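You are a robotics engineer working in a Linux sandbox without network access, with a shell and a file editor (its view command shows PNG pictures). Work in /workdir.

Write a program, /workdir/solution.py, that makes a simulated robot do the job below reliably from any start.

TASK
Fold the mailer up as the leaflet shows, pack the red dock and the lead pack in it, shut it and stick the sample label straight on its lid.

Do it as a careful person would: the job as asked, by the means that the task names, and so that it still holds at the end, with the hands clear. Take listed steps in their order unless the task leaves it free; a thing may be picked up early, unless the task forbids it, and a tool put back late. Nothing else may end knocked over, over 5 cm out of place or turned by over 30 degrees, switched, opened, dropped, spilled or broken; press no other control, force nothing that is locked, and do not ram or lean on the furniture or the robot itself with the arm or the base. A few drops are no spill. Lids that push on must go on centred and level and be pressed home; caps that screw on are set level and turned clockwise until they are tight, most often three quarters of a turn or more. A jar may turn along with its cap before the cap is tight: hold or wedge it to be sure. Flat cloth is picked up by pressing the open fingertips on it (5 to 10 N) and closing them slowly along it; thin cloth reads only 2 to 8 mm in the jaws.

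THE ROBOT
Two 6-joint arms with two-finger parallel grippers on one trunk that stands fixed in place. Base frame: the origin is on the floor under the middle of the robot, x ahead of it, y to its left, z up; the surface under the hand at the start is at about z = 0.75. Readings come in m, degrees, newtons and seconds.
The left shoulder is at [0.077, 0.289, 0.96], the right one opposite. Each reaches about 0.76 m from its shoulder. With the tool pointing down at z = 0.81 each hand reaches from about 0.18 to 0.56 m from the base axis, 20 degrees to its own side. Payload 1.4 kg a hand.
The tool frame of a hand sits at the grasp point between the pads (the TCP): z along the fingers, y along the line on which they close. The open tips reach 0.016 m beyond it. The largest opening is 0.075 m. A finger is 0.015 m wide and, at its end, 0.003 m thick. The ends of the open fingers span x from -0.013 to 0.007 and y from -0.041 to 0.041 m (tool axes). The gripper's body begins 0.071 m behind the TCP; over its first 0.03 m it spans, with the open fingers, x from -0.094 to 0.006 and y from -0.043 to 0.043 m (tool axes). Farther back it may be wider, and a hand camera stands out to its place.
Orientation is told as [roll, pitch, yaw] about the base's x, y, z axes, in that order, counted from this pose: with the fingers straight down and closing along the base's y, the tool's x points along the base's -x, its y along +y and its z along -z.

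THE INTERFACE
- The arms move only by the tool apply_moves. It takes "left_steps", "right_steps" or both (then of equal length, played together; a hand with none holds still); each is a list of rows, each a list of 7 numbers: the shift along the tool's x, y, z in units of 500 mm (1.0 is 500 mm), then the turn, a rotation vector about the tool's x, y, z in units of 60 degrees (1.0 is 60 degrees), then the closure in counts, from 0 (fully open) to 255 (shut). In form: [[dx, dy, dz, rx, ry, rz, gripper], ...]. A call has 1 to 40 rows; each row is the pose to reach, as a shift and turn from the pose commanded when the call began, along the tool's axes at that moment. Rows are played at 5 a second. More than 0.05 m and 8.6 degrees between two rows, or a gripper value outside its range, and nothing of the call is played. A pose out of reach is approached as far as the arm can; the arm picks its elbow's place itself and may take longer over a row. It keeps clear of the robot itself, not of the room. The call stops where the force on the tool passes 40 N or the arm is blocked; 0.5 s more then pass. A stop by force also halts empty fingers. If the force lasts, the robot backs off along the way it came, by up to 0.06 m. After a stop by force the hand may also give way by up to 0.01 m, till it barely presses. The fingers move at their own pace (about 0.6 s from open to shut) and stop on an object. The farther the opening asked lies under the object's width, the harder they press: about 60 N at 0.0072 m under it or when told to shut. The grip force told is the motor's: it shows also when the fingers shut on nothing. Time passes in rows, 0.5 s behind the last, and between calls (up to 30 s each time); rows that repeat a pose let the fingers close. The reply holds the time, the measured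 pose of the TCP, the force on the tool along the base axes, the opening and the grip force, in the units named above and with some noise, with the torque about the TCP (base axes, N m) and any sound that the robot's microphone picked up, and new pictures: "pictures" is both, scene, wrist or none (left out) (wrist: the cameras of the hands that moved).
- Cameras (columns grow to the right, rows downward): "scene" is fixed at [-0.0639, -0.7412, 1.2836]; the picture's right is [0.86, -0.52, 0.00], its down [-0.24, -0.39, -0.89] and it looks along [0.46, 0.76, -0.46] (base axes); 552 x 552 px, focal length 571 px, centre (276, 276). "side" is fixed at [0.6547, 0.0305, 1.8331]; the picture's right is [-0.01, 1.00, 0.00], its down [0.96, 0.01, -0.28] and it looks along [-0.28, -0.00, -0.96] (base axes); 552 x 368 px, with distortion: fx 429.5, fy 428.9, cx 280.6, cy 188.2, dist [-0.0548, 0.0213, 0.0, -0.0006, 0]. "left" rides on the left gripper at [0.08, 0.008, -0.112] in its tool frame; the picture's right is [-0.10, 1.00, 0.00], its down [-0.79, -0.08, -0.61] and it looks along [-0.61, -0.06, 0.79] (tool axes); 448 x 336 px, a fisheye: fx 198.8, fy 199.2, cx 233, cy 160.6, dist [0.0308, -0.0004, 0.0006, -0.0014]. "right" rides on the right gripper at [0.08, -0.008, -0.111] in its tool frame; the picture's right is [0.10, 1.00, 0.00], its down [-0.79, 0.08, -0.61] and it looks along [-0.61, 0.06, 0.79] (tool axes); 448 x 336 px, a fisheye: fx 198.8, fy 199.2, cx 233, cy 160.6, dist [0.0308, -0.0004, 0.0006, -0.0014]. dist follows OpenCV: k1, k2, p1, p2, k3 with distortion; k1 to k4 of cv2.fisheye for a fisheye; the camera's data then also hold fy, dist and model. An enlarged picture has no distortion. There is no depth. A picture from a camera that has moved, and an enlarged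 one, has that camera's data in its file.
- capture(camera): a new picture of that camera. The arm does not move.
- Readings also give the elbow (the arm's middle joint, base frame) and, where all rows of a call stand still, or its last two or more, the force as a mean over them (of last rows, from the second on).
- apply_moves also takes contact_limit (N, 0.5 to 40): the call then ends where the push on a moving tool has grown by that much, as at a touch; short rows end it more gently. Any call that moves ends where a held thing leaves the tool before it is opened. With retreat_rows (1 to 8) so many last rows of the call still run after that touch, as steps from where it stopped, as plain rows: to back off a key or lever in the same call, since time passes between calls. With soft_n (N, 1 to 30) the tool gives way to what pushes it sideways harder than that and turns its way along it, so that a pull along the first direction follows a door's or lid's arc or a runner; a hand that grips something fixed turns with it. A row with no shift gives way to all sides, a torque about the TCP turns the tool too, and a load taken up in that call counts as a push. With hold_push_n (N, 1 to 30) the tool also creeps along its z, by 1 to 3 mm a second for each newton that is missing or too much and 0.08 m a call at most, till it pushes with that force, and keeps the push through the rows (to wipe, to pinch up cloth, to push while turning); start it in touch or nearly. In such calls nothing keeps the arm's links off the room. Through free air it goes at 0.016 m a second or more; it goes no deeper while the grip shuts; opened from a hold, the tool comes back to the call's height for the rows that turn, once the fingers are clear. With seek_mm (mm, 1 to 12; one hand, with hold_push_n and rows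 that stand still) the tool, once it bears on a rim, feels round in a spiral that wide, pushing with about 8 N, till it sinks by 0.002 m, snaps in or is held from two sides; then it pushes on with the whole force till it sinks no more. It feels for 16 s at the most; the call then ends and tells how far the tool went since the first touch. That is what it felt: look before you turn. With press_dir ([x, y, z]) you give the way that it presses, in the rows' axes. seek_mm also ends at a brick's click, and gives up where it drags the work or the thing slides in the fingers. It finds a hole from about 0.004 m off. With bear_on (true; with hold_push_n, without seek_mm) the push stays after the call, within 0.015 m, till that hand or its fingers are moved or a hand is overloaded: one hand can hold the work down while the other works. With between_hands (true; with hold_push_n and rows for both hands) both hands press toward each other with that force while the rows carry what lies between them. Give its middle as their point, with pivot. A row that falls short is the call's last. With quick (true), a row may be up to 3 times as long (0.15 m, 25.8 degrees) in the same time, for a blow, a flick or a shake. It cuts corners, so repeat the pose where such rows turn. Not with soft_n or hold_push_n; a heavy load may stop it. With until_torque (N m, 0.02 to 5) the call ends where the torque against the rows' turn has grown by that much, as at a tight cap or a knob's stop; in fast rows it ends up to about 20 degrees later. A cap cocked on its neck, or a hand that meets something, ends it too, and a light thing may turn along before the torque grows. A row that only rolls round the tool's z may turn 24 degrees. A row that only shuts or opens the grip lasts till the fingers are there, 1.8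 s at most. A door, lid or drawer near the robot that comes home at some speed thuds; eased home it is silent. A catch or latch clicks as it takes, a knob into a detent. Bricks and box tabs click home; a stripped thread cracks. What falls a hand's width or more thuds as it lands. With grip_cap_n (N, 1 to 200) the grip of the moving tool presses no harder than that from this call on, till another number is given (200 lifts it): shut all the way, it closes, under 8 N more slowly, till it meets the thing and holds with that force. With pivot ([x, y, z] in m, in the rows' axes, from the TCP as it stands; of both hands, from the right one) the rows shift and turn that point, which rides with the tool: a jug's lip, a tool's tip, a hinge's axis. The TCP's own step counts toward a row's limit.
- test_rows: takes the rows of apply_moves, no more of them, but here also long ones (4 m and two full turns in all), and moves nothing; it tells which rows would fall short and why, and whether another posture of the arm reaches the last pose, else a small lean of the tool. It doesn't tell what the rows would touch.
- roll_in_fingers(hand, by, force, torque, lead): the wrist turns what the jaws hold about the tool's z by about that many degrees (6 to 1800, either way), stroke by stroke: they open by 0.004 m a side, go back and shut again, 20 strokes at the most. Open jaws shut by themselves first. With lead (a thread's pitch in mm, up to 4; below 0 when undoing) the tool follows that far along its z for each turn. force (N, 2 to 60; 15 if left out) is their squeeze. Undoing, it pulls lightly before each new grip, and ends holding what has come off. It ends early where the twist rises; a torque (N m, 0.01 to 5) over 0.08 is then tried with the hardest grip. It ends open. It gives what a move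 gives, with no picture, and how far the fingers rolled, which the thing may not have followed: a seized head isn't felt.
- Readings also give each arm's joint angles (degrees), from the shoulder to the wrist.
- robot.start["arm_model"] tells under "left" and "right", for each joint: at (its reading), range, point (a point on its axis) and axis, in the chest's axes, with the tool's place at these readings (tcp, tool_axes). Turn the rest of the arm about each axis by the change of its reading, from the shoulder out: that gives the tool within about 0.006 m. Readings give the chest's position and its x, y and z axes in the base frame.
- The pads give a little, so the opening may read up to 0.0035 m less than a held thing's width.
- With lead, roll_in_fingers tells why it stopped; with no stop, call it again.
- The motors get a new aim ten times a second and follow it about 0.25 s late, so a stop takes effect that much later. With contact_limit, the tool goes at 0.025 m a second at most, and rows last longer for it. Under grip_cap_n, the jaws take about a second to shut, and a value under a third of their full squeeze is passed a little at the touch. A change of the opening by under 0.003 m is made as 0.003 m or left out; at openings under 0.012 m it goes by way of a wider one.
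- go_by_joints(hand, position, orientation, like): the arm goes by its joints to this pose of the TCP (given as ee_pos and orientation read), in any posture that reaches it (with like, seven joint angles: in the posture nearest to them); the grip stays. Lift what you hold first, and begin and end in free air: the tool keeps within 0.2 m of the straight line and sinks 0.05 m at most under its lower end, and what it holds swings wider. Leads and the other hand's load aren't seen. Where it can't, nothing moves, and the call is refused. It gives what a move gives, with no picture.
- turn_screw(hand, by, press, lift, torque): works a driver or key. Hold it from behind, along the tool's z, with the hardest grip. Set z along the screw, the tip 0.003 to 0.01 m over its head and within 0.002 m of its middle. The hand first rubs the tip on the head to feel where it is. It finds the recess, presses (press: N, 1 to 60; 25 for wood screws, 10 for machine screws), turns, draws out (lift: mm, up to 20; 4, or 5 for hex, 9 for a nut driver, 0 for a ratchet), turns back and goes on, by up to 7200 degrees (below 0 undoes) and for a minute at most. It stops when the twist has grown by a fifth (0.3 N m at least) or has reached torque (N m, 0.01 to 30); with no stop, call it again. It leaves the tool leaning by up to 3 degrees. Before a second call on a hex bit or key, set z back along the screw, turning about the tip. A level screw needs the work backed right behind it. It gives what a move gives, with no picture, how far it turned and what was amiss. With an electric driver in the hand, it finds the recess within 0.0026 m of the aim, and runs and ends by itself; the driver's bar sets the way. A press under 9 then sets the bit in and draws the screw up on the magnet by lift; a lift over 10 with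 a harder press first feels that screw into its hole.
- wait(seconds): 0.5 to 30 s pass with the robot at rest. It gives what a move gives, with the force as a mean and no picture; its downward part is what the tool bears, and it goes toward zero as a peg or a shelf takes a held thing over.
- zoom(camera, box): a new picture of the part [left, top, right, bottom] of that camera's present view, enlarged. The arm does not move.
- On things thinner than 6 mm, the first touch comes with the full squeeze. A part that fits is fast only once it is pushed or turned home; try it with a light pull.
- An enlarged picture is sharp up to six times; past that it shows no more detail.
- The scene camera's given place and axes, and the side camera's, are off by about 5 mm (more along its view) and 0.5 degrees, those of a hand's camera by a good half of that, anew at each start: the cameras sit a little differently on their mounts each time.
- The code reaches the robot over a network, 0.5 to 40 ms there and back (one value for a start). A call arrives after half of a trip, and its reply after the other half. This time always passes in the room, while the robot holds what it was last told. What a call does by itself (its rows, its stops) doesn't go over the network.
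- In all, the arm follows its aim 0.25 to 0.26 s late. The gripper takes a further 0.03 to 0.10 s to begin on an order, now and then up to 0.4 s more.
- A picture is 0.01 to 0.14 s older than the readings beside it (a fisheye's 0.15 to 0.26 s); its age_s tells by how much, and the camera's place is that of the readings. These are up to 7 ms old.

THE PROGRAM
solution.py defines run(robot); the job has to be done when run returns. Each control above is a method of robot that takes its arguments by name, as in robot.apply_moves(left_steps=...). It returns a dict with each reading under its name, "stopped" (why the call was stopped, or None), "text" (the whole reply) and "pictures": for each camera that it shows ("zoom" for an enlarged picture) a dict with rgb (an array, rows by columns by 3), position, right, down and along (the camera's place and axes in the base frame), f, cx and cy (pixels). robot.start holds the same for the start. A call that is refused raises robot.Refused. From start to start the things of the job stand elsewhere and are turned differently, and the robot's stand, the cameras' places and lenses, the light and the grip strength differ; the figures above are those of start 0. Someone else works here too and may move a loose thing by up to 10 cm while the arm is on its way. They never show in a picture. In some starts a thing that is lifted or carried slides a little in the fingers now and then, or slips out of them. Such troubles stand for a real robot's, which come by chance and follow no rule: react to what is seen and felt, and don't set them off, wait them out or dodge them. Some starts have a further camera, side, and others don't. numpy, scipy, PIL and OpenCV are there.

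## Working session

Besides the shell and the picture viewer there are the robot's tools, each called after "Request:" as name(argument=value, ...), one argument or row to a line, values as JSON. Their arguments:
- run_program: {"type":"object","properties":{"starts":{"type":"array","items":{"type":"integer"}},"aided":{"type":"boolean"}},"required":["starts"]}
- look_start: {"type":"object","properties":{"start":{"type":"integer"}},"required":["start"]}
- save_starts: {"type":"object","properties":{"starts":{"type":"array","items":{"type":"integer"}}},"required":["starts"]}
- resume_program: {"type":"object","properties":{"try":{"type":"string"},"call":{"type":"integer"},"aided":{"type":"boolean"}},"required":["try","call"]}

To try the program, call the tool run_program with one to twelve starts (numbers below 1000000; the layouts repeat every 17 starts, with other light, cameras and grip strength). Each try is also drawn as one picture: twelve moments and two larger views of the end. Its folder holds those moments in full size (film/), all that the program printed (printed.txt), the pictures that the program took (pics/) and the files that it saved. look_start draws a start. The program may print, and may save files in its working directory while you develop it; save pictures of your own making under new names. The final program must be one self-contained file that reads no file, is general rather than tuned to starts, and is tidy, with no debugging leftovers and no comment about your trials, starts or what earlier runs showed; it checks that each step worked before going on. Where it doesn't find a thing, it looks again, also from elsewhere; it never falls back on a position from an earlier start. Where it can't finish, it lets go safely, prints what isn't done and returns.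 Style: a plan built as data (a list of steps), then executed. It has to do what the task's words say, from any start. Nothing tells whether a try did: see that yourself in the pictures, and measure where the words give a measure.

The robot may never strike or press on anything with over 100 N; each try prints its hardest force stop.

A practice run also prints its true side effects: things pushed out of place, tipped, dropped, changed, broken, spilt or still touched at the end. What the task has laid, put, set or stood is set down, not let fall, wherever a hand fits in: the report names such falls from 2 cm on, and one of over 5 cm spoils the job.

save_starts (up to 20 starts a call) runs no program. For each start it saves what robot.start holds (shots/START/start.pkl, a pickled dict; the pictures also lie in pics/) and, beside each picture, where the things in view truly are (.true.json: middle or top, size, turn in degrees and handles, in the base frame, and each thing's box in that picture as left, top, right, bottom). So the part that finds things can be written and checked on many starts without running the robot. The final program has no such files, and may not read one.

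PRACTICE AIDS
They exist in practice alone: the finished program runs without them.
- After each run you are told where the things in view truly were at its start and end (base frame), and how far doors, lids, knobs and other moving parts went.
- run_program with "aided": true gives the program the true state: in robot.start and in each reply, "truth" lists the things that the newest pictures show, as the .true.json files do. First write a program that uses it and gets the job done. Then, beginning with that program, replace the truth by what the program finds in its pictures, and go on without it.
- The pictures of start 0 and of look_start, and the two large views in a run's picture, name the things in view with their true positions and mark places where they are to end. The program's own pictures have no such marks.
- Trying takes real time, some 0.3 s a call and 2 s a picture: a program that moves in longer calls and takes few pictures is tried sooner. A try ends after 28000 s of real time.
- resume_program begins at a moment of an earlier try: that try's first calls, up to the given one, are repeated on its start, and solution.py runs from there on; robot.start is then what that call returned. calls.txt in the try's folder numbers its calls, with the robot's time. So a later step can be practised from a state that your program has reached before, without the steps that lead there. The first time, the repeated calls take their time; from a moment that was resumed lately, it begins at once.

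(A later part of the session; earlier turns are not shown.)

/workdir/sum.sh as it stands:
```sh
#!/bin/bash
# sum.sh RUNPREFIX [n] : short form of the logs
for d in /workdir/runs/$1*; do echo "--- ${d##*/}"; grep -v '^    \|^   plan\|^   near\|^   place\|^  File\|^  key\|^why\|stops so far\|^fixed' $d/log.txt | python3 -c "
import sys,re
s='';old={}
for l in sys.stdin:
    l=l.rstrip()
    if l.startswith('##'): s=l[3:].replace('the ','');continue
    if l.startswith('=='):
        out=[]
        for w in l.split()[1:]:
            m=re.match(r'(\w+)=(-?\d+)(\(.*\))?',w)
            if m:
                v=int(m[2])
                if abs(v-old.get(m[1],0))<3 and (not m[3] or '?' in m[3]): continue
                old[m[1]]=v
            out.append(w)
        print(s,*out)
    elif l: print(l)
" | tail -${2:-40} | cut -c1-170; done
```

Request:
run_program(
  starts=[17,20,21,23,26,25,19,32],
  aided=true,
)

```text
start 17: the program ran to its end; ended at 759 s after 480 calls; force stops 0; side effects: none; picture: runs/062_start17/film.png
truly, at the start (base frame, m): mailer middle [0.377, 0.041, 0.751], turned -106.0 degrees; red dock middle [0.244, -0.265, 0.778], turned -106.0 degrees; mailer inside top [0.381, 0.04, 0.752], turned -106.0 degrees; lead pack middle [0.332, -0.296, 0.764], turned -112.0 degrees; sample label middle [0.466, 0.32, 0.825], turned -70.0 degrees; mailer left front ear middle [0.326, 0.161, 0.751], turned to -0.0 degrees (shut 90.0, open 0.0); mailer front wall middle [0.297, 0.064, 0.751], turned to 0.0 degrees (shut 90.0, open 0.0); mailer left outer wall middle [0.408, 0.15, 0.751], turned to -0.0 degrees (shut 90.0, open 0.0); mailer left wall top middle [0.417, 0.183, 0.751], turned to -0.0 degrees (shut 90.0, open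 0.0); mailer right inner wall middle [0.327, -0.133, 0.751], turned to -0.0 degrees (shut 90.0, open 0.0); mailer left inner wall middle [0.426, 0.215, 0.751], turned to -0.0 degrees (shut 90.0, open 0.0); mailer right wall top middle [0.336, -0.1, 0.751], turned to -0.0 degrees (shut 90.0, open 0.0); mailer right front ear middle [0.271, -0.033, 0.751], turned to -0.0 degrees (shut 90.0, open 0.0); mailer left back ear middle [0.482, 0.116, 0.751], turned to 0.0 degrees (shut 90.0, open 0.0); mailer back wall middle [0.457, 0.019, 0.751], turned to -0.0 degrees (shut 90.0, open 0.0); sample tray middle [0.286, -0.28, 0.756], turned -109.0 degrees
truly, at the end (base frame, m): mailer middle [0.409, -0.068, 0.751], turned -75.0 degrees; red dock middle [0.243, -0.271, 0.778], turned -112.0 degrees; mailer inside top [0.413, -0.067, 0.752], turned -75.0 degrees; lead pack middle [0.327, -0.308, 0.764], turned -117.0 degrees; sample label middle [0.466, 0.32, 0.825], turned -70.0 degrees; mailer left wall top middle [0.389, 0.008, 0.815], turned to 94.2 degrees (shut 90.0, open 0.0); mailer left lid wing middle [0.475, 0.049, 0.845], turned to 0.1 degrees (shut 90.0, open 0.0); mailer left outer wall middle [0.388, 0.01, 0.783], turned to 89.6 degrees (shut 90.0, open 0.0); mailer left inner wall middle [0.389, 0.005, 0.783], turned to 85.2 degrees (shut 90.0, open 0.0); mailer left back ear middle [0.417, 0.015, 0.782], turned to 89.4 degrees (shut 90.0, open 0.0); mailer left front ear middle [0.361, 0.0, 0.781], turned to 89.5 degrees (shut 90.0, open 0.0); mailer right lid wing middle [0.515, -0.136, 0.856], turned to 33.9 degrees (shut 90.0, open 0.0); mailer right front ear middle [0.401, -0.152, 0.781], turned to 89.9 degrees (shut 90.0, open 0.0); mailer right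 inner wall middle [0.455, -0.243, 0.752], turned to 0.1 degrees (shut 90.0, open 0.0); mailer right wall top middle [0.446, -0.211, 0.751], turned to 0.1 degrees (shut 90.0, open 0.0); mailer right back ear middle [0.457, -0.136, 0.782], turned to 92.5 degrees (shut 90.0, open 0.0)
truly, parts that move: mailer left front ear turns from 90 (shut) to 0 (open) degrees: -0 at the start, -27.7 to 150.1 on the way, 89.5 at the end; mailer front wall turns from 90 (shut) to 0 (open) degrees: 0 at the start, 0 to 150 on the way, 89.6 at the end; mailer left outer wall turns from 90 (shut) to 0 (open) degrees: -0 at the start, -2.7 to 90.5 on the way, 89.6 at the end; mailer left wall top turns from 90 (shut) to 0 (open) degrees: -0 at the start, -0 to 95.4 on the way, 94.2 at the end; mailer right inner wall turns from 90 (shut) to 0 (open) degrees: -0 at the start, -0 to 0.1 on the way, 0.1 at the end; mailer left inner wall turns from 90 (shut) to 0 (open) degrees: -0 at the start, -0 to 132.5 on the way, 85.2 at the end; mailer right wall top turns from 90 (shut) to 0 (open) degrees: -0 at the start, -0 to 0.1 on the way, 0.1 at the end; mailer right front ear turns from 90 (shut) to 0 (open) degrees: -0 at the start, -27.7 to 151.8 on the way, 89.9 at the end

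start 20: the program ran to its end; ended at 532 s after 323 calls; force stops 1, the hardest at 40 N; side effects: none; picture: runs/062_start20/film.png
truly, at the start (base frame, m): mailer middle [0.385, 0.051, 0.751], turned -93.0 degrees; red dock middle [0.487, -0.235, 0.778], turned 164.0 degrees; mailer inside top [0.389, 0.05, 0.752], turned -93.0 degrees; lead pack middle [0.457, -0.323, 0.764], turned 158.0 degrees; sample label middle [0.351, 0.412, 0.825], turned -112.0 degrees; mailer left front ear middle [0.31, 0.156, 0.751], turned to -0.0 degrees (shut 90.0, open 0.0); mailer right inner wall middle [0.375, -0.13, 0.751], turned to -0.0 degrees (shut 90.0, open 0.0); mailer right wall top middle [0.377, -0.097, 0.751], turned to -0.0 degrees (shut 90.0, open 0.0); mailer right front ear middle [0.298, -0.046, 0.751], turned to -0.0 degrees (shut 90.0, open 0.0); mailer front wall middle [0.303, 0.055, 0.751], turned to 0.0 degrees (shut 90.0, open 0.0); mailer right outer wall middle [0.379, -0.062, 0.751], turned to -0.0 degrees (shut 90.0, open 0.0); mailer left outer wall middle [0.391, 0.163, 0.751], turned to -0.0 degrees (shut 90.0, open 0.0); mailer left wall top middle [0.393, 0.198, 0.751], turned to -0.0 degrees (shut 90.0, open 0.0); mailer left inner wall middle [0.395, 0.231, 0.751], turned to -0.0 degrees (shut 90.0, open 0.0); mailer right back ear middle [0.461, -0.055, 0.751], turned to 0.0 degrees (shut 90.0, open 0.0); mailer left back ear middle [0.472, 0.147, 0.751], turned to 0.0 degrees (shut 90.0, open 0.0)
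truly, at the end (base frame, m): mailer middle [0.358, -0.181, 0.751], turned -97.0 degrees; red dock middle [0.487, -0.235, 0.778], turned 164.0 degrees; mailer inside top [0.362, -0.182, 0.752], turned -97.0 degrees; lead pack middle [0.457, -0.323, 0.764], turned 158.0 degrees; sample label middle [0.351, 0.412, 0.825], turned -112.0 degrees; mailer left inner wall middle [0.379, -0.006, 0.773], turned to 19.3 degrees (shut 90.0, open 0.0); mailer right back ear middle [0.388, -0.263, 0.787], turned to 91.7 degrees (shut 90.0, open 0.0); mailer right lid wing middle [0.465, -0.291, 0.827], turned to 0.1 degrees (shut 90.0, open 0.0); mailer left front ear middle [0.337, -0.096, 0.783], turned to 79.2 degrees (shut 90.0, open 0.0); mailer right front ear middle [0.319, -0.257, 0.783], turned to 87.7 degrees (shut 90.0, open 0.0); mailer left wall top middle [0.375, -0.036, 0.758], turned to 1.1 degrees (shut 90.0, open 0.0); mailer right wall top middle [0.341, -0.328, 0.751], turned to 0.0 degrees (shut 90.0, open 0.0); mailer right inner wall middle [0.337, -0.361, 0.752], turned to 0.0 degrees (shut 90.0, open 0.0); mailer right outer wall middle [0.345, -0.294, 0.751], turned to 0.3 degrees (shut 90.0, open 0.0); mailer left back ear middle [0.41, -0.098, 0.786], turned to 63.7 degrees (shut 90.0, open 0.0); mailer left outer wall middle [0.371, -0.069, 0.755], turned to 6.3 degrees (shut 90.0, open 0.0)
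truly, parts that move: mailer left front ear turns from 90 (shut) to 0 (open) degrees: -0 at the start, -21.2 to 152.3 on the way, 79.2 at the end; mailer right inner wall turns from 90 (shut) to 0 (open) degrees: -0 at the start, -0 to -0 on the way, 0 at the end; mailer right wall top turns from 90 (shut) to 0 (open) degrees: -0 at the start, -0 to -0 on the way, 0 at the end; mailer right front ear turns from 90 (shut) to 0 (open) degrees: -0 at the start, -21.2 to 148.2 on the way, 87.7 at the end; mailer front wall turns from 90 (shut) to 0 (open) degrees: 0 at the start, 0 to 147 on the way, 86.4 at the end; mailer right outer wall turns from 90 (shut) to 0 (open) degrees: -0 at the start, -0 to 4.4 on the way, 0.3 at the end; mailer left outer wall turns from 90 (shut) to 0 (open) degrees: -0 at the start, -0 to 27 on the way, 6.3 at the end; mailer left wall top turns from 90 (shut) to 0 (open) degrees: -0 at the start, -0.4 to 14 on the way, 1.1 at the end

start 21: the program ran to its end; ended at 577 s after 346 calls; force stops 1, the hardest at 40 N; side effects: none; picture: runs/062_start21/film.png
truly, at the start (base frame, m): mailer middle [0.376, 0.038, 0.751], turned -108.0 degrees; red dock middle [0.389, -0.325, 0.778], turned 6.0 degrees; mailer inside top [0.38, 0.037, 0.752], turned -108.0 degrees; lead pack middle [0.385, -0.232, 0.764], turned 0.0 degrees; sample label middle [0.296, 0.415, 0.825], turned -99.0 degrees; mailer left front ear middle [0.331, 0.159, 0.751], turned to -0.0 degrees (shut 90.0, open 0.0); mailer front wall middle [0.298, 0.064, 0.751], turned to 0.0 degrees (shut 90.0, open 0.0); mailer left outer wall middle [0.412, 0.146, 0.751], turned to -0.0 degrees (shut 90.0, open 0.0); mailer left wall top middle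 [0.423, 0.178, 0.751], turned to -0.0 degrees (shut 90.0, open 0.0); mailer left inner wall middle [0.433, 0.21, 0.751], turned to -0.0 degrees (shut 90.0, open 0.0); mailer right front ear middle [0.268, -0.032, 0.751], turned to -0.0 degrees (shut 90.0, open 0.0); mailer right inner wall middle [0.32, -0.134, 0.751], turned to -0.0 degrees (shut 90.0, open 0.0); mailer right wall top middle [0.33, -0.102, 0.751], turned to -0.0 degrees (shut 90.0, open 0.0); mailer right outer wall middle [0.341, -0.069, 0.751], turned to -0.0 degrees (shut 90.0, open 0.0); mailer left back ear middle [0.485, 0.109, 0.751], turned to 0.0 degrees (shut 90.0, open 0.0); mailer back wall middle [0.455, 0.012, 0.751], turned to -0.0 degrees (shut 90.0, open 0.0)
truly, at the end (base frame, m): mailer middle [0.46, 0.22, 0.783], turned -100.0 degrees; red dock middle [0.389, -0.325, 0.778], turned 6.0 degrees; mailer inside top [0.463, 0.22, 0.782], turned -100.0 degrees; lead pack middle [0.385, -0.232, 0.764], turned 0.0 degrees; sample label middle [0.296, 0.415, 0.825], turned -99.0 degrees; mailer left inner wall middle [0.517, 0.303, 0.834], turned to 72.6 degrees (shut 90.0, open 0.0); mailer left front ear middle [0.47, 0.298, 0.827], turned to 89.3 degrees (shut 90.0, open 0.0); mailer front wall middle [0.44, 0.224, 0.842], turned to 86.6 degrees (shut 90.0, open 0.0); mailer left wall top middle [0.514, 0.333, 0.824], turned to 35.9 degrees (shut 90.0, open 0.0); mailer left outer wall middle [0.493, 0.317, 0.803], turned to 51.7 degrees (shut 90.0, open 0.0); mailer left back ear middle [0.521, 0.291, 0.787], turned to 86.0 degrees (shut 90.0, open 0.0); mailer back wall middle [0.523, 0.209, 0.771], turned to 78.8 degrees (shut 90.0, open 0.0); mailer right front ear middle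 [0.442, 0.14, 0.827], turned to 81.0 degrees (shut 90.0, open 0.0); mailer left lid wing middle [0.615, 0.286, 0.792], turned to 37.9 degrees (shut 90.0, open 0.0); mailer lid middle [0.595, 0.197, 0.778], turned to -53.5 degrees (shut 90.0, open 0.0); mailer right back ear middle [0.494, 0.133, 0.787], turned to 84.8 degrees (shut 90.0, open 0.0)
truly, parts that move: mailer left front ear turns from 90 (shut) to 0 (open) degrees: -0 at the start, -25.6 to 152.3 on the way, 89.3 at the end; mailer front wall turns from 90 (shut) to 0 (open) degrees: 0 at the start, 0 to 148.5 on the way, 86.6 at the end; mailer left outer wall turns from 90 (shut) to 0 (open) degrees: -0 at the start, -0 to 90.4 on the way, 51.7 at the end; mailer left wall top turns from 90 (shut) to 0 (open) degrees: -0 at the start, -1.5 to 72.5 on the way, 35.9 at the end; mailer left inner wall turns from 90 (shut) to 0 (open) degrees: -0 at the start, -0 to 130.5 on the way, 72.6 at the end; mailer right front ear turns from 90 (shut) to 0 (open) degrees: -0 at the start, -25.6 to 154.1 on the way, 81 at the end; mailer right inner wall turns from 90 (shut) to 0 (open) degrees: -0 at the start, -0 to 1 on the way, 1 at the end; mailer right wall top turns from 90 (shut) to 0 (open) degrees: -0 at the start, -0 to -0 on the way, 0 at the end

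start 23: the program ran to its end; ended at 813 s after 514 calls; force stops 0; side effects: none; picture: runs/062_start23/film.png
truly, at the start (base frame, m): mailer middle [0.362, 0.04, 0.751], turned -59.0 degrees; red dock middle [0.366, -0.193, 0.778], turned -153.0 degrees; mailer inside top [0.366, 0.042, 0.752], turned -59.0 degrees; lead pack middle [0.404, -0.278, 0.764], turned -159.0 degrees; sample label middle [0.334, 0.44, 0.825], turned -112.0 degrees; mailer right front ear middle [0.345, -0.089, 0.751], turned to -0.0 degrees (shut 90.0, open 0.0); mailer left wall top middle [0.287, 0.166, 0.751], turned to -0.0 degrees (shut 90.0, open 0.0); sample tray middle [0.384, -0.234, 0.756], turned -156.0 degrees; mailer left outer wall middle [0.304, 0.136, 0.751], turned to -0.0 degrees (shut 90.0, open 0.0); mailer left inner wall middle [0.269, 0.195, 0.751], turned to -0.0 degrees (shut 90.0, open 0.0); mailer right outer wall middle [0.421, -0.057, 0.751], turned to -0.0 degrees (shut 90.0, open 0.0); mailer right wall top middle [0.438, -0.087, 0.751], turned to -0.0 degrees (shut 90.0, open 0.0); mailer front wall middle [0.292, -0.003, 0.751], turned to 0.0 degrees (shut 90.0, open 0.0); mailer left back ear middle [0.38, 0.168, 0.751], turned to 0.0 degrees (shut 90.0, open 0.0); mailer right inner wall middle [0.455, -0.116, 0.751], turned to -0.0 degrees (shut 90.0, open 0.0); mailer left front ear middle [0.241, 0.084, 0.751], turned to -0.0 degrees (shut 90.0, open 0.0)
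truly, at the end (base frame, m): mailer middle [0.479, 0.047, 0.751], turned -91.0 degrees; red dock middle [0.346, -0.201, 0.778], turned -145.0 degrees; mailer inside top [0.483, 0.047, 0.752], turned -91.0 degrees; lead pack middle [0.395, -0.28, 0.764], turned -151.0 degrees; sample label middle [0.334, 0.44, 0.825], turned -112.0 degrees; mailer left wall top middle [0.481, 0.126, 0.815], turned to 89.1 degrees (shut 90.0, open 0.0); mailer left lid wing middle [0.566, 0.136, 0.857], turned to 39.9 degrees (shut 90.0, open 0.0); mailer left outer wall middle [0.481, 0.128, 0.783], turned to 89.6 degrees (shut 90.0, open 0.0); mailer left front ear middle [0.451, 0.127, 0.782], turned to 89.4 degrees (shut 90.0, open 0.0); mailer left inner wall middle [0.481, 0.123, 0.784], turned to 90.2 degrees (shut 90.0, open 0.0); mailer left back ear middle [0.51, 0.125, 0.782], turned to 89.4 degrees (shut 90.0, open 0.0); mailer right lid wing middle [0.57, -0.052, 0.844], turned to 0.2 degrees (shut 90.0, open 0.0); mailer right front ear middle [0.447, -0.032, 0.782], turned to 86.1 degrees (shut 90.0, open 0.0); mailer right back ear middle [0.506, -0.033, 0.782], turned to 87.7 degrees (shut 90.0, open 0.0); mailer right inner wall middle [0.474, -0.134, 0.751], turned to 0.1 degrees (shut 90.0, open 0.0); mailer right wall top middle [0.475, -0.1, 0.751], turned to 0.1 degrees (shut 90.0, open 0.0)
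truly, parts that move: mailer right front ear turns from 90 (shut) to 0 (open) degrees: -0 at the start, -24.7 to 150.2 on the way, 86.1 at the end; mailer left wall top turns from 90 (shut) to 0 (open) degrees: -0 at the start, -1.7 to 89.2 on the way, 89.1 at the end; mailer left outer wall turns from 90 (shut) to 0 (open) degrees: -0 at the start, -0 to 90.4 on the way, 89.6 at the end; mailer left inner wall turns from 90 (shut) to 0 (open) degrees: -0 at the start, -0 to 122.7 on the way, 90.2 at the end; mailer right outer wall turns from 90 (shut) to 0 (open) degrees: -0 at the start, -0 to 0.8 on the way, 0 at the end; mailer right wall top turns from 90 (shut) to 0 (open) degrees: -0 at the start, -0 to 0.1 on the way, 0.1 at the end; mailer front wall turns from 90 (shut) to 0 (open) degrees: 0 at the start, 0 to 148.2 on the way, 88.5 at the end; mailer left back ear turns from 90 (shut) to 0 (open) degrees: 0 at the start, -27.5 to 159.5 on the way, 89.4 at the end

start 26: the program ran to its end; ended at 774 s after 465 calls; force stops 0; side effects: sample tray was pushed out of place; picture: runs/062_start26/film.png
truly, at the start (base frame, m): mailer middle [0.413, 0.03, 0.751], turned -87.0 degrees; red dock middle [0.404, -0.253, 0.779], turned 143.0 degrees; mailer inside top [0.417, 0.031, 0.752], turned -87.0 degrees; lead pack middle [0.344, -0.325, 0.765], turned 137.0 degrees; sample label middle [0.396, 0.39, 0.825], turned -60.0 degrees; mailer right front ear middle [0.337, -0.075, 0.751], turned to 0.0 degrees (shut 90.0, open 0.0); mailer right wall top middle [0.421, -0.117, 0.751], turned to -0.1 degrees (shut 90.0, open 0.0); mailer right outer wall middle [0.419, -0.083, 0.751], turned to 0.1 degrees (shut 90.0, open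 0.0); mailer right inner wall middle [0.423, -0.15, 0.751], turned to -0.1 degrees (shut 90.0, open 0.0); mailer front wall middle [0.331, 0.026, 0.751], turned to 0.0 degrees (shut 90.0, open 0.0); mailer left front ear middle [0.327, 0.127, 0.751], turned to 0.0 degrees (shut 90.0, open 0.0); sample tray middle [0.375, -0.288, 0.757], turned 140.0 degrees; mailer right back ear middle [0.5, -0.066, 0.751], turned to -0.0 degrees (shut 90.0, open 0.0); mailer left outer wall middle [0.407, 0.143, 0.751], turned to 0.0 degrees (shut 90.0, open 0.0); mailer left wall top middle [0.406, 0.177, 0.751], turned to -0.0 degrees (shut 90.0, open 0.0); mailer back wall middle [0.496, 0.035, 0.751], turned to -0.0 degrees (shut 90.0, open 0.0)
truly, at the end (base frame, m): mailer middle [0.381, 0.057, 0.751], turned -123.0 degrees; red dock middle [0.338, -0.277, 0.778], turned 169.0 degrees; mailer inside top [0.385, 0.055, 0.752], turned -123.0 degrees; lead pack middle [0.316, -0.367, 0.764], turned 163.0 degrees; sample label middle [0.396, 0.39, 0.825], turned -60.0 degrees; mailer left wall top middle [0.445, 0.154, 0.807], turned to 34.2 degrees (shut 90.0, open 0.0); mailer left inner wall middle [0.429, 0.129, 0.817], turned to 74.4 degrees (shut 90.0, open 0.0); mailer left front ear middle [0.397, 0.142, 0.784], turned to 87.9 degrees (shut 90.0, open 0.0); mailer right back ear middle [0.381, -0.038, 0.789], turned to 86.7 degrees (shut 90.0, open 0.0); mailer left outer wall middle [0.436, 0.14, 0.778], turned to 56.0 degrees (shut 90.0, open 0.0); mailer right inner wall middle [0.282, -0.094, 0.752], turned to 0.7 degrees (shut 90.0, open 0.0); mailer right wall top middle [0.301, -0.066, 0.751], turned to 0.8 degrees (shut 90.0, open 0.0); mailer right lid wing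 middle [0.446, -0.101, 0.799], turned to 0.1 degrees (shut 90.0, open 0.0); mailer right front ear middle [0.31, 0.01, 0.784], turned to 89.7 degrees (shut 90.0, open 0.0); mailer right outer wall middle [0.319, -0.038, 0.751], turned to 0.0 degrees (shut 90.0, open 0.0); mailer left back ear middle [0.469, 0.096, 0.789], turned to 85.0 degrees (shut 90.0, open 0.0)
truly, parts that move: mailer right front ear turns from 90 (shut) to 0 (open) degrees: 0 at the start, -28.4 to 151.9 on the way, 89.7 at the end; mailer right wall top turns from 90 (shut) to 0 (open) degrees: -0.1 at the start, -0.1 to 1.1 on the way, 0.8 at the end; mailer right outer wall turns from 90 (shut) to 0 (open) degrees: 0.1 at the start, -0.3 to 10.5 on the way, 0 at the end; mailer right inner wall turns from 90 (shut) to 0 (open) degrees: -0.1 at the start, -0.1 to 0.9 on the way, 0.7 at the end; mailer front wall turns from 90 (shut) to 0 (open) degrees: 0 at the start, 0 to 150.6 on the way, 80.9 at the end; mailer left front ear turns from 90 (shut) to 0 (open) degrees: 0 at the start, -28.4 to 164.9 on the way, 87.9 at the end; mailer right back ear turns from 90 (shut) to 0 (open) degrees: -0 at the start, -27.7 to 145.7 on the way, 86.7 at the end; mailer left outer wall turns from 90 (shut) to 0 (open) degrees: 0 at the start, 0 to 99.5 on the way, 56 at the end

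start 25: the program ran to its end; ended at 66 s after 52 calls; force stops 0; side effects: none; picture: runs/062_start25/film.png
truly, at the start (base frame, m): mailer middle [0.282, -0.112, 0.751], turned -110.0 degrees; red dock middle [0.356, -0.444, 0.778], turned 68.0 degrees; mailer inside top [0.285, -0.113, 0.752], turned -110.0 degrees; lead pack middle [0.272, -0.404, 0.764], turned 62.0 degrees; sample label middle [0.439, 0.224, 0.825], turned -112.0 degrees; mailer right inner wall middle [0.221, -0.282, 0.751], turned to -0.0 degrees (shut 90.0, open 0.0); sample tray middle [0.315, -0.424, 0.756], turned 65.0 degrees; mailer right wall top middle [0.232, -0.25, 0.751], turned to -0.0 degrees (shut 90.0, open 0.0); mailer left front ear middle [0.239, 0.011, 0.751], turned to -0.0 degrees (shut 90.0, open 0.0); mailer left outer wall middle [0.32, -0.005, 0.751], turned to -0.0 degrees (shut 90.0, open 0.0); mailer left wall top middle [0.331, 0.027, 0.751], turned to -0.0 degrees (shut 90.0, open 0.0); mailer left inner wall middle [0.342, 0.059, 0.751], turned to -0.0 degrees (shut 90.0, open 0.0); mailer right outer wall middle [0.244, -0.218, 0.751], turned to -0.0 degrees (shut 90.0, open 0.0); mailer right back ear middle [0.324, -0.234, 0.751], turned to 0.0 degrees (shut 90.0, open 0.0); mailer front wall middle [0.204, -0.084, 0.751], turned to 0.0 degrees (shut 90.0, open 0.0); mailer left back ear middle [0.392, -0.044, 0.751], turned to 0.0 degrees (shut 90.0, open 0.0)
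truly, at the end (base frame, m): mailer middle [0.281, -0.111, 0.751], turned -110.0 degrees; red dock middle [0.356, -0.444, 0.778], turned 68.0 degrees; mailer inside top [0.285, -0.113, 0.752], turned -110.0 degrees; lead pack middle [0.272, -0.404, 0.764], turned 62.0 degrees; sample label middle [0.439, 0.224, 0.825], turned -112.0 degrees; mailer lid middle [0.437, -0.167, 0.751], turned to 0.0 degrees (shut 90.0, open 0.0); mailer left lid wing middle [0.469, -0.076, 0.751], turned to 0.1 degrees (shut 90.0, open 0.0); mailer back wall middle [0.36, -0.139, 0.751], turned to -0.0 degrees (shut 90.0, open 0.0); mailer left back ear middle [0.392, -0.044, 0.751], turned to 0.1 degrees (shut 90.0, open 0.0); mailer tuck flap middle [0.511, -0.193, 0.751], turned to 0.0 degrees (shut 90.0, open 0.0); mailer right lid wing middle [0.405, -0.258, 0.755], turned to 8.8 degrees (shut 90.0, open 0.0); mailer right inner wall middle [0.221, -0.282, 0.751], turned to -0.0 degrees (shut 90.0, open 0.0); mailer right wall top middle [0.232, -0.25, 0.751], turned to 0.0 degrees (shut 90.0, open 0.0); mailer left outer wall middle [0.319, -0.005, 0.751], turned to -0.0 degrees (shut 90.0, open 0.0); mailer right back ear middle [0.324, -0.234, 0.751], turned to 0.0 degrees (shut 90.0, open 0.0); mailer right outer wall middle [0.243, -0.218, 0.751], turned to -0.0 degrees (shut 90.0, open 0.0)
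truly, parts that move: mailer right inner wall turns from 90 (shut) to 0 (open) degrees: -0 at the start, -0 to -0 on the way, -0 at the end; mailer right wall top turns from 90 (shut) to 0 (open) degrees: -0 at the start, -0 to -0 on the way, 0 at the end; mailer left front ear turns from 90 (shut) to 0 (open) degrees: -0 at the start, -0 to -0 on the way, -0 at the end; mailer left outer wall turns from 90 (shut) to 0 (open) degrees: -0 at the start, -0 to -0 on the way, -0 at the end; mailer left wall top turns from 90 (shut) to 0 (open) degrees: -0 at the start, -0 to -0 on the way, -0 at the end; mailer left inner wall turns from 90 (shut) to 0 (open) degrees: -0 at the start, -0 to -0 on the way, -0 at the end; mailer right outer wall turns from 90 (shut) to 0 (open) degrees: -0 at the start, -0 to -0 on the way, -0 at the end; mailer right back ear turns from 90 (shut) to 0 (open) degrees: 0 at the start, 0 to 0 on the way, 0 at the end

start 19: the program ran to its end; ended at 672 s after 422 calls; force stops 0; side effects: none; picture: runs/062_start19/film.png
truly, at the start (base frame, m): mailer middle [0.443, -0.196, 0.751], turned -73.0 degrees; red dock middle [0.367, -0.479, 0.778], turned 34.0 degrees; mailer inside top [0.447, -0.195, 0.752], turned -73.0 degrees; lead pack middle [0.319, -0.399, 0.764], turned 28.0 degrees; sample label middle [0.545, 0.19, 0.825], turned -109.0 degrees; mailer left front ear middle [0.336, -0.124, 0.751], turned to -0.0 degrees (shut 90.0, open 0.0); mailer left inner wall middle [0.391, -0.023, 0.751], turned to -0.0 degrees (shut 90.0, open 0.0); mailer left wall top middle [0.401, -0.055, 0.751], turned to -0.0 degrees (shut 90.0, open 0.0); sample tray middle [0.344, -0.44, 0.756], turned 31.0 degrees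; mailer right front ear middle [0.395, -0.316, 0.751], turned to -0.0 degrees (shut 90.0, open 0.0); mailer front wall middle [0.364, -0.22, 0.751], turned to 0.0 degrees (shut 90.0, open 0.0); mailer left outer wall middle [0.411, -0.088, 0.751], turned to -0.0 degrees (shut 90.0, open 0.0); mailer right outer wall middle [0.476, -0.305, 0.751], turned to -0.0 degrees (shut 90.0, open 0.0); mailer left back ear middle [0.492, -0.076, 0.751], turned to 0.0 degrees (shut 90.0, open 0.0); mailer right wall top middle [0.486, -0.337, 0.751], turned to -0.0 degrees (shut 90.0, open 0.0); mailer right inner wall middle [0.496, -0.369, 0.751], turned to -0.0 degrees (shut 90.0, open 0.0)
truly, at the end (base frame, m): mailer middle [0.399, -0.123, 0.751], turned -87.0 degrees; red dock middle [0.367, -0.479, 0.778], turned 34.0 degrees; mailer inside top [0.403, -0.123, 0.752], turned -87.0 degrees; lead pack middle [0.319, -0.399, 0.764], turned 28.0 degrees; sample label middle [0.545, 0.19, 0.825], turned -109.0 degrees; mailer right wall top middle [0.403, -0.201, 0.815], turned to 91.2 degrees (shut 90.0, open 0.0); mailer right lid wing middle [0.487, -0.211, 0.857], turned to 36.4 degrees (shut 90.0, open 0.0); mailer right outer wall middle [0.403, -0.204, 0.783], turned to 89.6 degrees (shut 90.0, open 0.0); mailer right front ear middle [0.374, -0.203, 0.782], turned to 89.4 degrees (shut 90.0, open 0.0); mailer right inner wall middle [0.403, -0.199, 0.784], turned to 88.2 degrees (shut 90.0, open 0.0); mailer left lid wing middle [0.487, -0.022, 0.846], turned to 1.2 degrees (shut 90.0, open 0.0); mailer right back ear middle [0.432, -0.2, 0.782], turned to 89.4 degrees (shut 90.0, open 0.0); mailer left wall top middle [0.396, -0.044, 0.815], turned to 90.4 degrees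 (shut 90.0, open 0.0); mailer left outer wall middle [0.395, -0.042, 0.783], turned to 89.6 degrees (shut 90.0, open 0.0); mailer left inner wall middle [0.396, -0.047, 0.784], turned to 88.9 degrees (shut 90.0, open 0.0); mailer left back ear middle [0.425, -0.043, 0.782], turned to 89.4 degrees (shut 90.0, open 0.0)
truly, parts that move: mailer left front ear turns from 90 (shut) to 0 (open) degrees: -0 at the start, -24.6 to 156.4 on the way, 89.4 at the end; mailer left inner wall turns from 90 (shut) to 0 (open) degrees: -0 at the start, -0 to 118.7 on the way, 88.9 at the end; mailer left wall top turns from 90 (shut) to 0 (open) degrees: -0 at the start, -1.6 to 91.4 on the way, 90.4 at the end; mailer right front ear turns from 90 (shut) to 0 (open) degrees: -0 at the start, -24.6 to 151.7 on the way, 89.4 at the end; mailer front wall turns from 90 (shut) to 0 (open) degrees: 0 at the start, 0 to 148.2 on the way, 89.1 at the end; mailer left outer wall turns from 90 (shut) to 0 (open) degrees: -0 at the start, -0 to 90.5 on the way, 89.6 at the end; mailer right outer wall turns from 90 (shut) to 0 (open) degrees: -0 at the start, -0 to 90.5 on the way, 89.6 at the end; mailer left back ear turns from 90 (shut) to 0 (open) degrees: 0 at the start, -27.7 to 149.9 on the way, 89.4 at the end

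start 32: the program ran to its end; ended at 907 s after 578 calls; force stops 0; side effects: none; picture: runs/062_start32/film.png
truly, at the start (base frame, m): mailer middle [0.344, 0.068, 0.751], turned -74.0 degrees; red dock middle [0.565, -0.26, 0.778], turned 112.0 degrees; mailer inside top [0.347, 0.069, 0.752], turned -74.0 degrees; lead pack middle [0.477, -0.291, 0.764], turned 106.0 degrees; sample label middle [0.384, 0.352, 0.825], turned -101.0 degrees; mailer right inner wall middle [0.393, -0.106, 0.751], turned to -0.0 degrees (shut 90.0, open 0.0); mailer right wall top middle [0.384, -0.073, 0.751], turned to -0.0 degrees (shut 90.0, open 0.0); mailer left outer wall middle [0.312, 0.177, 0.751], turned to -0.0 degrees (shut 90.0, open 0.0); mailer left front ear middle [0.238, 0.143, 0.751], turned to -0.0 degrees (shut 90.0, open 0.0); mailer right front ear middle [0.293, -0.051, 0.751], turned to -0.0 degrees (shut 90.0, open 0.0); mailer left wall top middle [0.303, 0.21, 0.751], turned to -0.0 degrees (shut 90.0, open 0.0); mailer right outer wall middle [0.375, -0.041, 0.751], turned to -0.0 degrees (shut 90.0, open 0.0); mailer left inner wall middle [0.294, 0.242, 0.751], turned to -0.0 degrees (shut 90.0, open 0.0); mailer front wall middle [0.264, 0.045, 0.751], turned to 0.0 degrees (shut 90.0, open 0.0); mailer left back ear middle [0.394, 0.187, 0.751], turned to 0.0 degrees (shut 90.0, open 0.0); mailer back wall middle [0.423, 0.091, 0.751], turned to -0.0 degrees (shut 90.0, open 0.0)
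truly, at the end (base frame, m): mailer middle [0.389, -0.03, 0.751], turned -99.0 degrees; red dock middle [0.565, -0.26, 0.778], turned 112.0 degrees; mailer inside top [0.393, -0.031, 0.752], turned -99.0 degrees; lead pack middle [0.477, -0.291, 0.764], turned 106.0 degrees; sample label middle [0.384, 0.352, 0.825], turned -101.0 degrees; mailer left wall top middle [0.401, 0.047, 0.815], turned to 91.0 degrees (shut 90.0, open 0.0); mailer right lid wing middle [0.467, -0.141, 0.844], turned to 1.2 degrees (shut 90.0, open 0.0); mailer left front ear middle [0.372, 0.052, 0.782], turned to 89.4 degrees (shut 90.0, open 0.0); mailer left outer wall middle [0.402, 0.05, 0.783], turned to 89.6 degrees (shut 90.0, open 0.0); mailer left lid wing middle [0.49, 0.047, 0.854], turned to 32.9 degrees (shut 90.0, open 0.0); mailer left inner wall middle [0.401, 0.044, 0.784], turned to 88.4 degrees (shut 90.0, open 0.0); mailer left back ear middle [0.431, 0.042, 0.782], turned to 89.4 degrees (shut 90.0, open 0.0); mailer right back ear middle [0.406, -0.112, 0.782], turned to 90.9 degrees (shut 90.0, open 0.0); mailer right front ear middle [0.347, -0.103, 0.782], turned to 90.5 degrees (shut 90.0, open 0.0); mailer right wall top middle [0.365, -0.176, 0.751], turned to -0.0 degrees (shut 90.0, open 0.0); mailer right inner wall middle [0.36, -0.209, 0.751], turned to -0.0 degrees (shut 90.0, open 0.0)
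truly, parts that move: mailer right inner wall turns from 90 (shut) to 0 (open) degrees: -0 at the start, -0 to -0 on the way, -0 at the end; mailer right wall top turns from 90 (shut) to 0 (open) degrees: -0 at the start, -0 to -0 on the way, -0 at the end; mailer left outer wall turns from 90 (shut) to 0 (open) degrees: -0 at the start, -0 to 90.5 on the way, 89.6 at the end; mailer left front ear turns from 90 (shut) to 0 (open) degrees: -0 at the start, -22.2 to 150.1 on the way, 89.4 at the end; mailer right front ear turns from 90 (shut) to 0 (open) degrees: -0 at the start, -22.2 to 152.7 on the way, 90.5 at the end; mailer left wall top turns from 90 (shut) to 0 (open) degrees: -0 at the start, -0.4 to 92.2 on the way, 91 at the end; mailer right outer wall turns from 90 (shut) to 0 (open) degrees: -0 at the start, -0 to 0.6 on the way, 0 at the end; mailer left inner wall turns from 90 (shut) to 0 (open) degrees: -0 at the start, -0.5 to 132.2 on the way, 88.4 at the end
```

```bash
cd /workdir; ./sum.sh 062_start17 60;  ./sum.sh 062_start19 60; ./sum.sh 062_start25
```

```text
--- 062_start17
cal 12 2 1.5127170834906507
   find tray 3.3
   find dock 4.9
   find pack 1.9
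   find label 3.0
raise front wall @55 t68 q0.58/1 front=6 M 366 54 -13
raise front wall @75 t97 q0.61/1 front=49 M 366 54 -13
set front wall upright @94 t137 q0.64/1 front=89 FEL=-13 FER=-12 M 368 54 -13
lift a wing @106 t158 q0.64/1 M 375 19 -2
lift a wing @122 t180 q0.64/1 WR=6 M 375 20 -2
lift a wing @140 t203 q0.66/1 WR=34 M 375 20 -2
raise back wall @162 t256 q0.78/1 back=81 BEL=-14 BER=-13 lid=-50 M 375 17 -2
fold in left back ear @181 t287 q0.64/1 back=72 BEL=90 M 377 17 -2
fold in right back ear @200 t324 q0.78/1 BER=94 M 375 17 -2
fold in left front ear @214 t344 q0.78/1 FEL=8 M 388 16 -9
fold in left front ear @232 t377 q0.79/1 front=79 FEL=91 M 388 16 -9
fold in right front ear @252 t410 q0.78/1 FER=90 M 388 15 -9
kink left flap @270 t434 q0.80/1 IL=24(21) M 388 15 -9
straighten front wall @279 t450 q0.79/1 front=90 IL=24(21) M 388 15 -9
straighten back wall @288 t466 q0.80/1 back=80(87?) IL=24(21) lid=-53 M 387 14 -9
roll in left wall @298 t487 q0.78/1 IL=23(21) M 402 -63 15
   ! 311 stopped in row 2 (left hand): the held thing left the tool; the commanded pose is now the measured one
   ! 327 heard: click
roll in left wall @340 t553 q0.76/1 back=89 IL=90(85) OL=91 TL=90(94) M 406 -50 17
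kink right flap @354 t574 q0.77/1 IL=90(85) TL=90(94) M 405 -52 17
kink right flap @368 t594 q0.77/1 IL=90(85) IR=3(0) TL=90(94) M 405 -52 17
kink right flap @382 t615 q0.76/1 IL=90(85) TL=90(94) M 405 -52 17
kink right flap @396 t635 q0.77/1 IL=90(85) TL=90(94) M 405 -52 17
kink right flap @410 t656 q0.76/1 IL=90(85) IR=3(0) TL=90(94) M 405 -52 17
kink right flap @424 t676 q0.78/1 IL=90(85) TL=90(94) M 405 -52 17
kink right flap @438 t697 q0.78/1 IL=90(85) TL=90(94) M 405 -52 17
kink right flap @452 t718 q0.78/1 IL=90(85) TL=90(94) M 405 -52 17
kink right flap @466 t738 q0.77/1 IL=90(85) TL=90(94) M 406 -52 17
kink right flap @480 t758 q0.76/1 IL=90(85) TL=90(94) M 405 -52 17
Traceback (most recent call last):
<run_path>.Trouble: could not kink the right flap
--- 062_start19
cal 12 2 1.5433037975497366
   find tray 2.5
   find dock 4.5
   find pack 2.9
   find label 4.8
raise front wall @61 t70 q0.56/1 front=9 M 441 -190 17
raise front wall @79 t95 q0.55/1 front=44 M 440 -190 17
set front wall upright @96 t133 q0.62/1 front=88 FEL=-10 FER=-9 M 440 -190 17
lift a wing @106 t154 q0.63/1 M 395 -62 2
lift a wing @124 t179 q0.65/1 WR=12 M 393 -62 2
lift a wing @142 t203 q0.64/1 WR=37 M 393 -62 2
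raise back wall @164 t254 q0.76/1 back=81 BEL=-14 BER=-14 lid=-51(-95?) M 394 -62 2
TROUBLE there is no room for both hands
fold in left back ear @169 t259 q0.75/1 M 393 -62 2
fold in left back ear @179 t280 q0.74/1 M 412 -114 -8
fold in left back ear @189 t299 q0.75/1 front=81(85?) M 392 -112 0
fold in left back ear @207 t332 q0.73/1 back=73 BEL=89 FER=-8(-11) M 391 -110 0
fold in right back ear @226 t366 q0.75/1 BER=92 M 391 -112 1
fold in left front ear @246 t399 q0.75/1 front=77 FEL=94 M 394 -115 2
fold in right front ear @264 t432 q0.73/1 FER=89 M 396 -115 2
kink left flap @280 t453 q0.74/1 IL=3 M 394 -115 2
kink left flap @296 t475 q0.75/1 IL=20 M 394 -115 2
straighten front wall @305 t490 q0.76/1 front=88(92?) M 395 -116 2
straighten back wall @314 t505 q0.78/1 back=83 M 395 -115 2
   ! 336 heard: click
roll in left wall @348 t557 q0.74/1 back=90 FEL=90 IL=90 OL=91 TL=90 M 396 -115 2
kink right flap @364 t580 q0.76/1 IR=20 M 396 -116 2
   ! 378 stopped in row 2 (right hand): the held thing left the tool; the commanded pose is now the measured one
   ! 382 heard: click
roll in right wall @390 t622 q0.75/1 IR=90 OL=92(90) OR=90 TR=90 M 394 -118 3
TROUBLE the mailer is not as it was
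bend tuck @398 t634 q0.76/1 M 396 -119 3
TROUBLE the mailer is not as it was
bend tuck @406 t647 q0.76/1 M 397 -119 3
TROUBLE the mailer is not as it was
bend tuck @414 t659 q0.77/1 M 396 -120 2
TROUBLE the mailer is not as it was
bend tuck @422 t672 q0.78/1 M 397 -120 2
Traceback (most recent call last):
<run_path>.Trouble: could not bend the tuck
--- 062_start25
cal 12 2 1.4791111621637927
   find tray 2.2
   find dock 4.1
   find pack 2.2
   find label 4.5
   ! 50 right hand out of reach, approached as far as the arm can: row 7 (row 7: the arm would meet the robot's body; short by 0.011 m and 1.0 degrees)
, line 2166, in main
<run_path>.Trouble: a move fell short: out of reach
```

```bash
cd /workdir
for s in 20 21 23 26 32; do ./sum.sh 062_start$s 60 | grep -v 'find\|^cal\|Traceback' | sed 's/ t[0-9]* q/ q/; s/IL=90([0-9]*)//; s/TL=90([0-9]*)//' | cut -c1-135; done
```

```text
--- 062_start20
raise front wall @55 q0.60/1 front=7 M 377 47 -4
raise front wall @72 q0.62/1 front=46 M 376 47 -4
set front wall upright @87 q0.60/1 front=87 FEL=-8 FER=-7 M 378 47 -4
lift a wing @104 q0.62/1 WL=6 M 377 47 -4
lift a wing @124 q0.62/1 WL=41 M 376 47 -4
raise back wall @146 q0.74/1 back=81 BEL=-13 BER=-14 lid=-55 M 376 46 -4
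fold in left back ear @166 q0.74/1 back=72 BEL=89 M 375 46 -4
fold in right back ear @184 q0.75/1 back=69 BER=94 M 376 45 -4
fold in left front ear @202 q0.73/1 front=81 FEL=91 M 376 45 -4
fold in right front ear @220 q0.71/1 front=78 FER=89 M 377 45 -4
kink left flap @234 q0.74/1 M 377 45 -4
kink left flap @249 q0.74/1 IL=18 M 378 45 -4
straighten front wall @258 q0.77/1 front=89(92?) M 377 45 -4
straighten back wall @268 q0.74/1 back=82 M 376 44 -4
roll in left wall @278 q0.75/1 M 363 -10 -1
   ! 284 stopped in row 7 (left hand): the force on the tool passed its limit at 40 N (the readings are from after the stop); the comma
TROUBLE a move fell short: stopped in row 7 (left hand): the force on the tool passed its limit at 40 N (the readings are from after th
roll in left wall @292 q0.77/1 M 365 -18 -1
roll in left wall @318 q0.46/3 back=71 BEL=63 front=89(86) FEL=77 FER=100(88) IL=98(19?) IR=-8(-0?) lid=84(-54) OL=84(6) TL=87(1?) tuck
TROUBLE there is no room for the right hand
roll in left wall @323 q0.59/1 FER=89 IL=97(19) IR=-7(0) lid=110(-54?) OL=90(6) OR=3(0) TL=87(1) WR=88(0) M 346 -183 -8
<run_path>.Trouble: could not roll in the left wall
--- 062_start21
raise front wall @55 q0.59/1 front=7 M 376 23 -21
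raise front wall @73 q0.63/1 front=47 M 377 24 -21
set front wall upright @89 q0.65/1 front=88 FEL=-11 FER=-10 M 378 24 -21
lift a wing @99 q0.66/1 M 390 37 -1
lift a wing @118 q0.67/1 WL=15 M 390 38 -1
lift a wing @135 q0.66/1 WL=40 M 390 38 -1
raise back wall @156 q0.75/1 back=78 BEL=-9 BER=-9 lid=-54 M 389 36 -1
fold in left back ear @174 q0.76/1 back=71 BEL=89 M 389 36 -1
fold in right back ear @195 q0.77/1 back=57 BER=89 M 390 36 -1
fold in left front ear @213 q0.75/1 front=78 FEL=91 M 389 36 -1
fold in right front ear @232 q0.76/1 FER=91 M 390 36 -1
kink left flap @249 q0.76/1 IL=4 M 390 36 -1
kink left flap @264 q0.74/1 IL=22(20) M 390 36 -1
straighten front wall @273 q0.78/1 front=89(92?) M 390 35 -1
straighten back wall @283 q0.78/1 back=79 M 390 35 -1
roll in left wall @293 q0.79/1 IL=22(20) M 409 38 -8
roll in left wall @303 q0.80/1 M 453 88 -10
   ! 316 stopped in row 2 (left hand): the held thing left the tool; the commanded pose is now the measured one
   ! 318 stopped in row 2 (left hand): the held thing left the tool; the commanded pose is now the measured one
   ! 331 stopped in row 10 (left hand): the force on the tool passed its limit at 40 N (the readings are from after the stop); the comm
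TROUBLE a move fell short: stopped in row 10 (left hand): the force on the tool passed its limit at 40 N (the readings are from after t
<run_path>.Trouble: the mailer cannot be made out
--- 062_start23
raise front wall @55 q0.52/1 front=9 M 340 50 33
raise front wall @74 q0.57/1 front=48 M 340 50 33
set front wall upright @91 q0.60/1 front=89 FEL=-10 FER=-9 M 341 49 33
lift a wing @102 q0.59/1 M 352 119 -6
TROUBLE the mailer is not as it was
lift a wing @111 q0.59/1 M 353 120 -6
TROUBLE the left hand cannot reach [0.56 0.21 0.76]
lift a wing @120 q0.58/1 M 354 120 -6
TROUBLE the left hand cannot reach [0.56 0.21 0.76]
lift a wing @129 q0.58/1 M 353 120 -6
lift a wing @148 q0.58/1 WL=15 M 352 119 -6
lift a wing @166 q0.60/1 WL=41 M 351 119 -6
raise back wall @189 q0.73/1 back=80 BEL=-14 BER=-12 lid=-51(-94?) M 351 117 -6
fold in left back ear @207 q0.73/1 back=72 BEL=95 M 350 118 -6
fold in right back ear @225 q0.75/1 back=68 BER=91 M 350 117 -6
fold in left front ear @244 q0.76/1 front=79 FEL=89 M 351 117 -6
fold in right front ear @255 q0.74/1 front=86 M 399 124 2
fold in right front ear @273 q0.73/1 front=80 FER=91 M 398 124 2
kink left flap @287 q0.75/1 M 399 124 2
kink left flap @304 q0.73/1 IL=24(19) M 400 125 2
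straighten front wall @313 q0.78/1 front=88(92?) IL=24(19) M 399 124 2
straighten back wall @322 q0.75/1 back=78(85?) IL=24(19) M 399 124 2
roll in left wall @333 q0.76/1 IL=22(19) M 461 54 1
   ! 347 stopped in row 2 (left hand): the held thing left the tool; the commanded pose is now the measured one
   ! 367 heard: click
roll in left wall @374 q0.69/1 back=89 BEL=90 BER=90(88) FER=87 IL=90 OL=93(90) TL=90 M 457 63 0
kink right flap @388 q0.70/1 OL=90 M 456 61 0
kink right flap @402 q0.68/1 M 457 60 0
kink right flap @416 q0.70/1 BER=90(88) M 456 61 0
kink right flap @430 q0.71/1 M 456 62 0
kink right flap @444 q0.70/1 IR=3(0) M 457 61 0
kink right flap @458 q0.70/1 M 456 60 0
kink right flap @472 q0.68/1 M 457 60 0
kink right flap @486 q0.69/1 M 456 60 0
kink right flap @500 q0.69/1 M 456 60 0
kink right flap @514 q0.69/1 M 456 60 0
<run_path>.Trouble: could not kink the right flap
--- 062_start26
raise front wall @63 q0.60/1 front=11 M 416 28 3
raise front wall @78 q0.61/1 front=46 M 416 29 3
set front wall upright @96 q0.64/1 front=90 FEL=-13 FER=-12 M 417 29 3
lift a wing @106 q0.62/1 M 360 37 -8
lift a wing @123 q0.63/1 WL=21 M 360 38 -8
lift a wing @139 q0.63/1 WL=40 M 360 37 -8
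raise back wall @160 q0.75/1 back=81 BEL=-12 BER=-13 lid=-50 M 360 35 -8
fold in left back ear @178 q0.75/1 back=74 BEL=95 M 359 35 -8
fold in right back ear @188 q0.76/1 M 342 56 -8
fold in right back ear @199 q0.73/1 M 352 53 1
fold in right back ear @218 q0.78/1 back=50 BER=88 M 352 51 1
fold in left front ear @236 q0.74/1 BER=89(86) front=79 FEL=87 M 352 50 1
fold in right front ear @254 q0.78/1 FER=91 M 353 50 1
kink left flap @264 q0.75/1 M 322 18 -2
kink left flap @279 q0.76/1 IL=17 M 323 18 -2
straighten front wall @288 q0.52/1 back=38(50?) BER=90(86) front=83(90) FEL=5(87) FER=4(90) IL=21(18) TL=3 M 328 17 -2
fold in left front ear @307 q0.54/1 BER=90(86) front=94(77) FEL=126(99) FER=7(90) IL=22(18) TL=3(1) M 329 33 -8
fold in right front ear @325 q0.76/1 back=52 BER=87 front=78 FEL=98 FER=92 IL=17 M 325 36 -7
straighten back wall @334 q0.77/1 back=69(79?) lid=-53 TL=4(1) M 326 34 -8
roll in left wall @345 q0.77/1 M 368 -6 -21
   ! 356 stopped in row 2 (left hand): the held thing left the tool; the commanded pose is now the measured one
   ! 357 stopped in row 1 (left hand): the held thing left the tool; the commanded pose is now the measured one
   ! 359 stopped in row 2 (left hand): the held thing left the tool; the commanded pose is now the measured one
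   ! 361 stopped in row 2 (left hand): the held thing left the tool; the commanded pose is now the measured one
   ! 363 stopped in row 2 (left hand): the held thing left the tool; the commanded pose is now the measured one
   ! 367 stopped in row 2 (left hand): the held thing left the tool; the commanded pose is now the measured one
   ! 371 stopped in row 4 (left hand): the held thing left the tool; the commanded pose is now the measured one
   ! 372 stopped in row 19 (left hand): the held thing left the tool; the commanded pose is now the measured one
   ! 379 stopped in row 10 (left hand): the held thing left the tool; the commanded pose is now the measured one
roll in left wall @395 q0.74/1 back=60 BEL=89(86) front=81 FEL=88 IL=77(73) OL=55 TL=31(36) M 370 26 -25
roll in left wall @410 q0.74/1 back=68 BEL=96 FEL=99 IL=-11(75) lid=-56(-53?)  M 369 25 -25
   ! 420 stopped in row 2 (left hand): the held thing left the tool; the commanded pose is now the measured one
   ! 430 stopped in row 2 (left hand): the held thing left the tool; the commanded pose is now the measured one
   ! 434 stopped in row 10 (left hand): the held thing left the tool; the commanded pose is now the measured one
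roll in left wall @449 q0.74/1 back=59 BEL=88(85) BER=75 FEL=89 IL=79(74) OL=58 TL=30(34) M 385 55 -34
fold in right back ear @465 q0.75/1 back=53 BER=89 IL=79(74) TL=30(34) M 384 55 -34
<run_path>.Trouble: could not roll in the left wall
--- 062_start32
raise front wall @54 q0.57/1 M 332 74 16
raise front wall @68 q0.56/1 M 332 73 16
raise front wall @86 q0.57/1 front=13 M 332 73 16
raise front wall @103 q0.58/1 front=45 M 332 73 16
set front wall upright @121 q0.60/1 front=88 FEL=-9 FER=-8 M 332 71 17
lift a wing @133 q0.60/1 M 384 27 0
TROUBLE the left hand cannot reach [0.56 0.12 0.76]
lift a wing @148 q0.60/1 M 384 28 0
TROUBLE the left hand cannot reach [0.56 0.12 0.76]
lift a wing @162 q0.59/1 M 385 28 0
TROUBLE the left hand cannot reach [0.57 0.12 0.76]
lift a wing @176 q0.60/1 M 384 29 0
TROUBLE the left hand cannot reach [0.57 0.12 0.75]
lift a wing @190 q0.59/1 M 384 27 0
lift a wing @209 q0.60/1 WL=12 M 382 28 0
TROUBLE the left hand cannot reach [0.57 0.12 0.75]
lift a wing @221 q0.60/1 FER=-7(-9) M 383 27 0
TROUBLE the left hand cannot reach [0.56 0.08 0.79]
lift a wing @238 q0.60/1 WL=34 M 382 28 -1
raise back wall @260 q0.70/1 back=82 BEL=-21 BER=-20 lid=-53 M 381 26 -1
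fold in left back ear @281 q0.69/1 back=77 BEL=96 M 381 24 0
fold in right back ear @300 q0.71/1 back=63 BER=93 M 381 27 -1
fold in left front ear @319 q0.69/1 front=79 FEL=90 M 383 25 0
fold in right front ear @337 q0.70/1 FER=91 M 384 25 0
kink left flap @351 q0.70/1 M 383 26 -1
kink left flap @368 q0.68/1 IL=27(25) M 383 26 -1
straighten front wall @377 q0.75/1 front=88(92?) M 384 25 0
straighten back wall @386 q0.75/1 back=80 M 382 24 -1
roll in left wall @396 q0.72/1 M 377 -29 -9
   ! 409 stopped in row 2 (left hand): the held thing left the tool; the commanded pose is now the measured one
   ! 425 heard: click
roll in left wall @438 q0.67/1 back=89 BEL=90 IL=90 OL=92(90) TL=90 WL=36(33) M 376 -25 -8
kink right flap @452 q0.69/1 M 375 -26 -8
kink right flap @466 q0.69/1 M 376 -26 -8
kink right flap @480 q0.68/1 OL=95(90) M 377 -26 -9
kink right flap @494 q0.68/1 OL=91 M 376 -26 -8
kink right flap @508 q0.67/1 WL=33 M 376 -27 -9
kink right flap @522 q0.67/1 M 376 -26 -8
kink right flap @536 q0.67/1 OL=93(90) M 377 -25 -9
kink right flap @550 q0.69/1 M 376 -26 -8
kink right flap @564 q0.69/1 M 376 -26 -9
kink right flap @578 q0.68/1 M 376 -26 -9
<run_path>.Trouble: could not kink the right flap
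```

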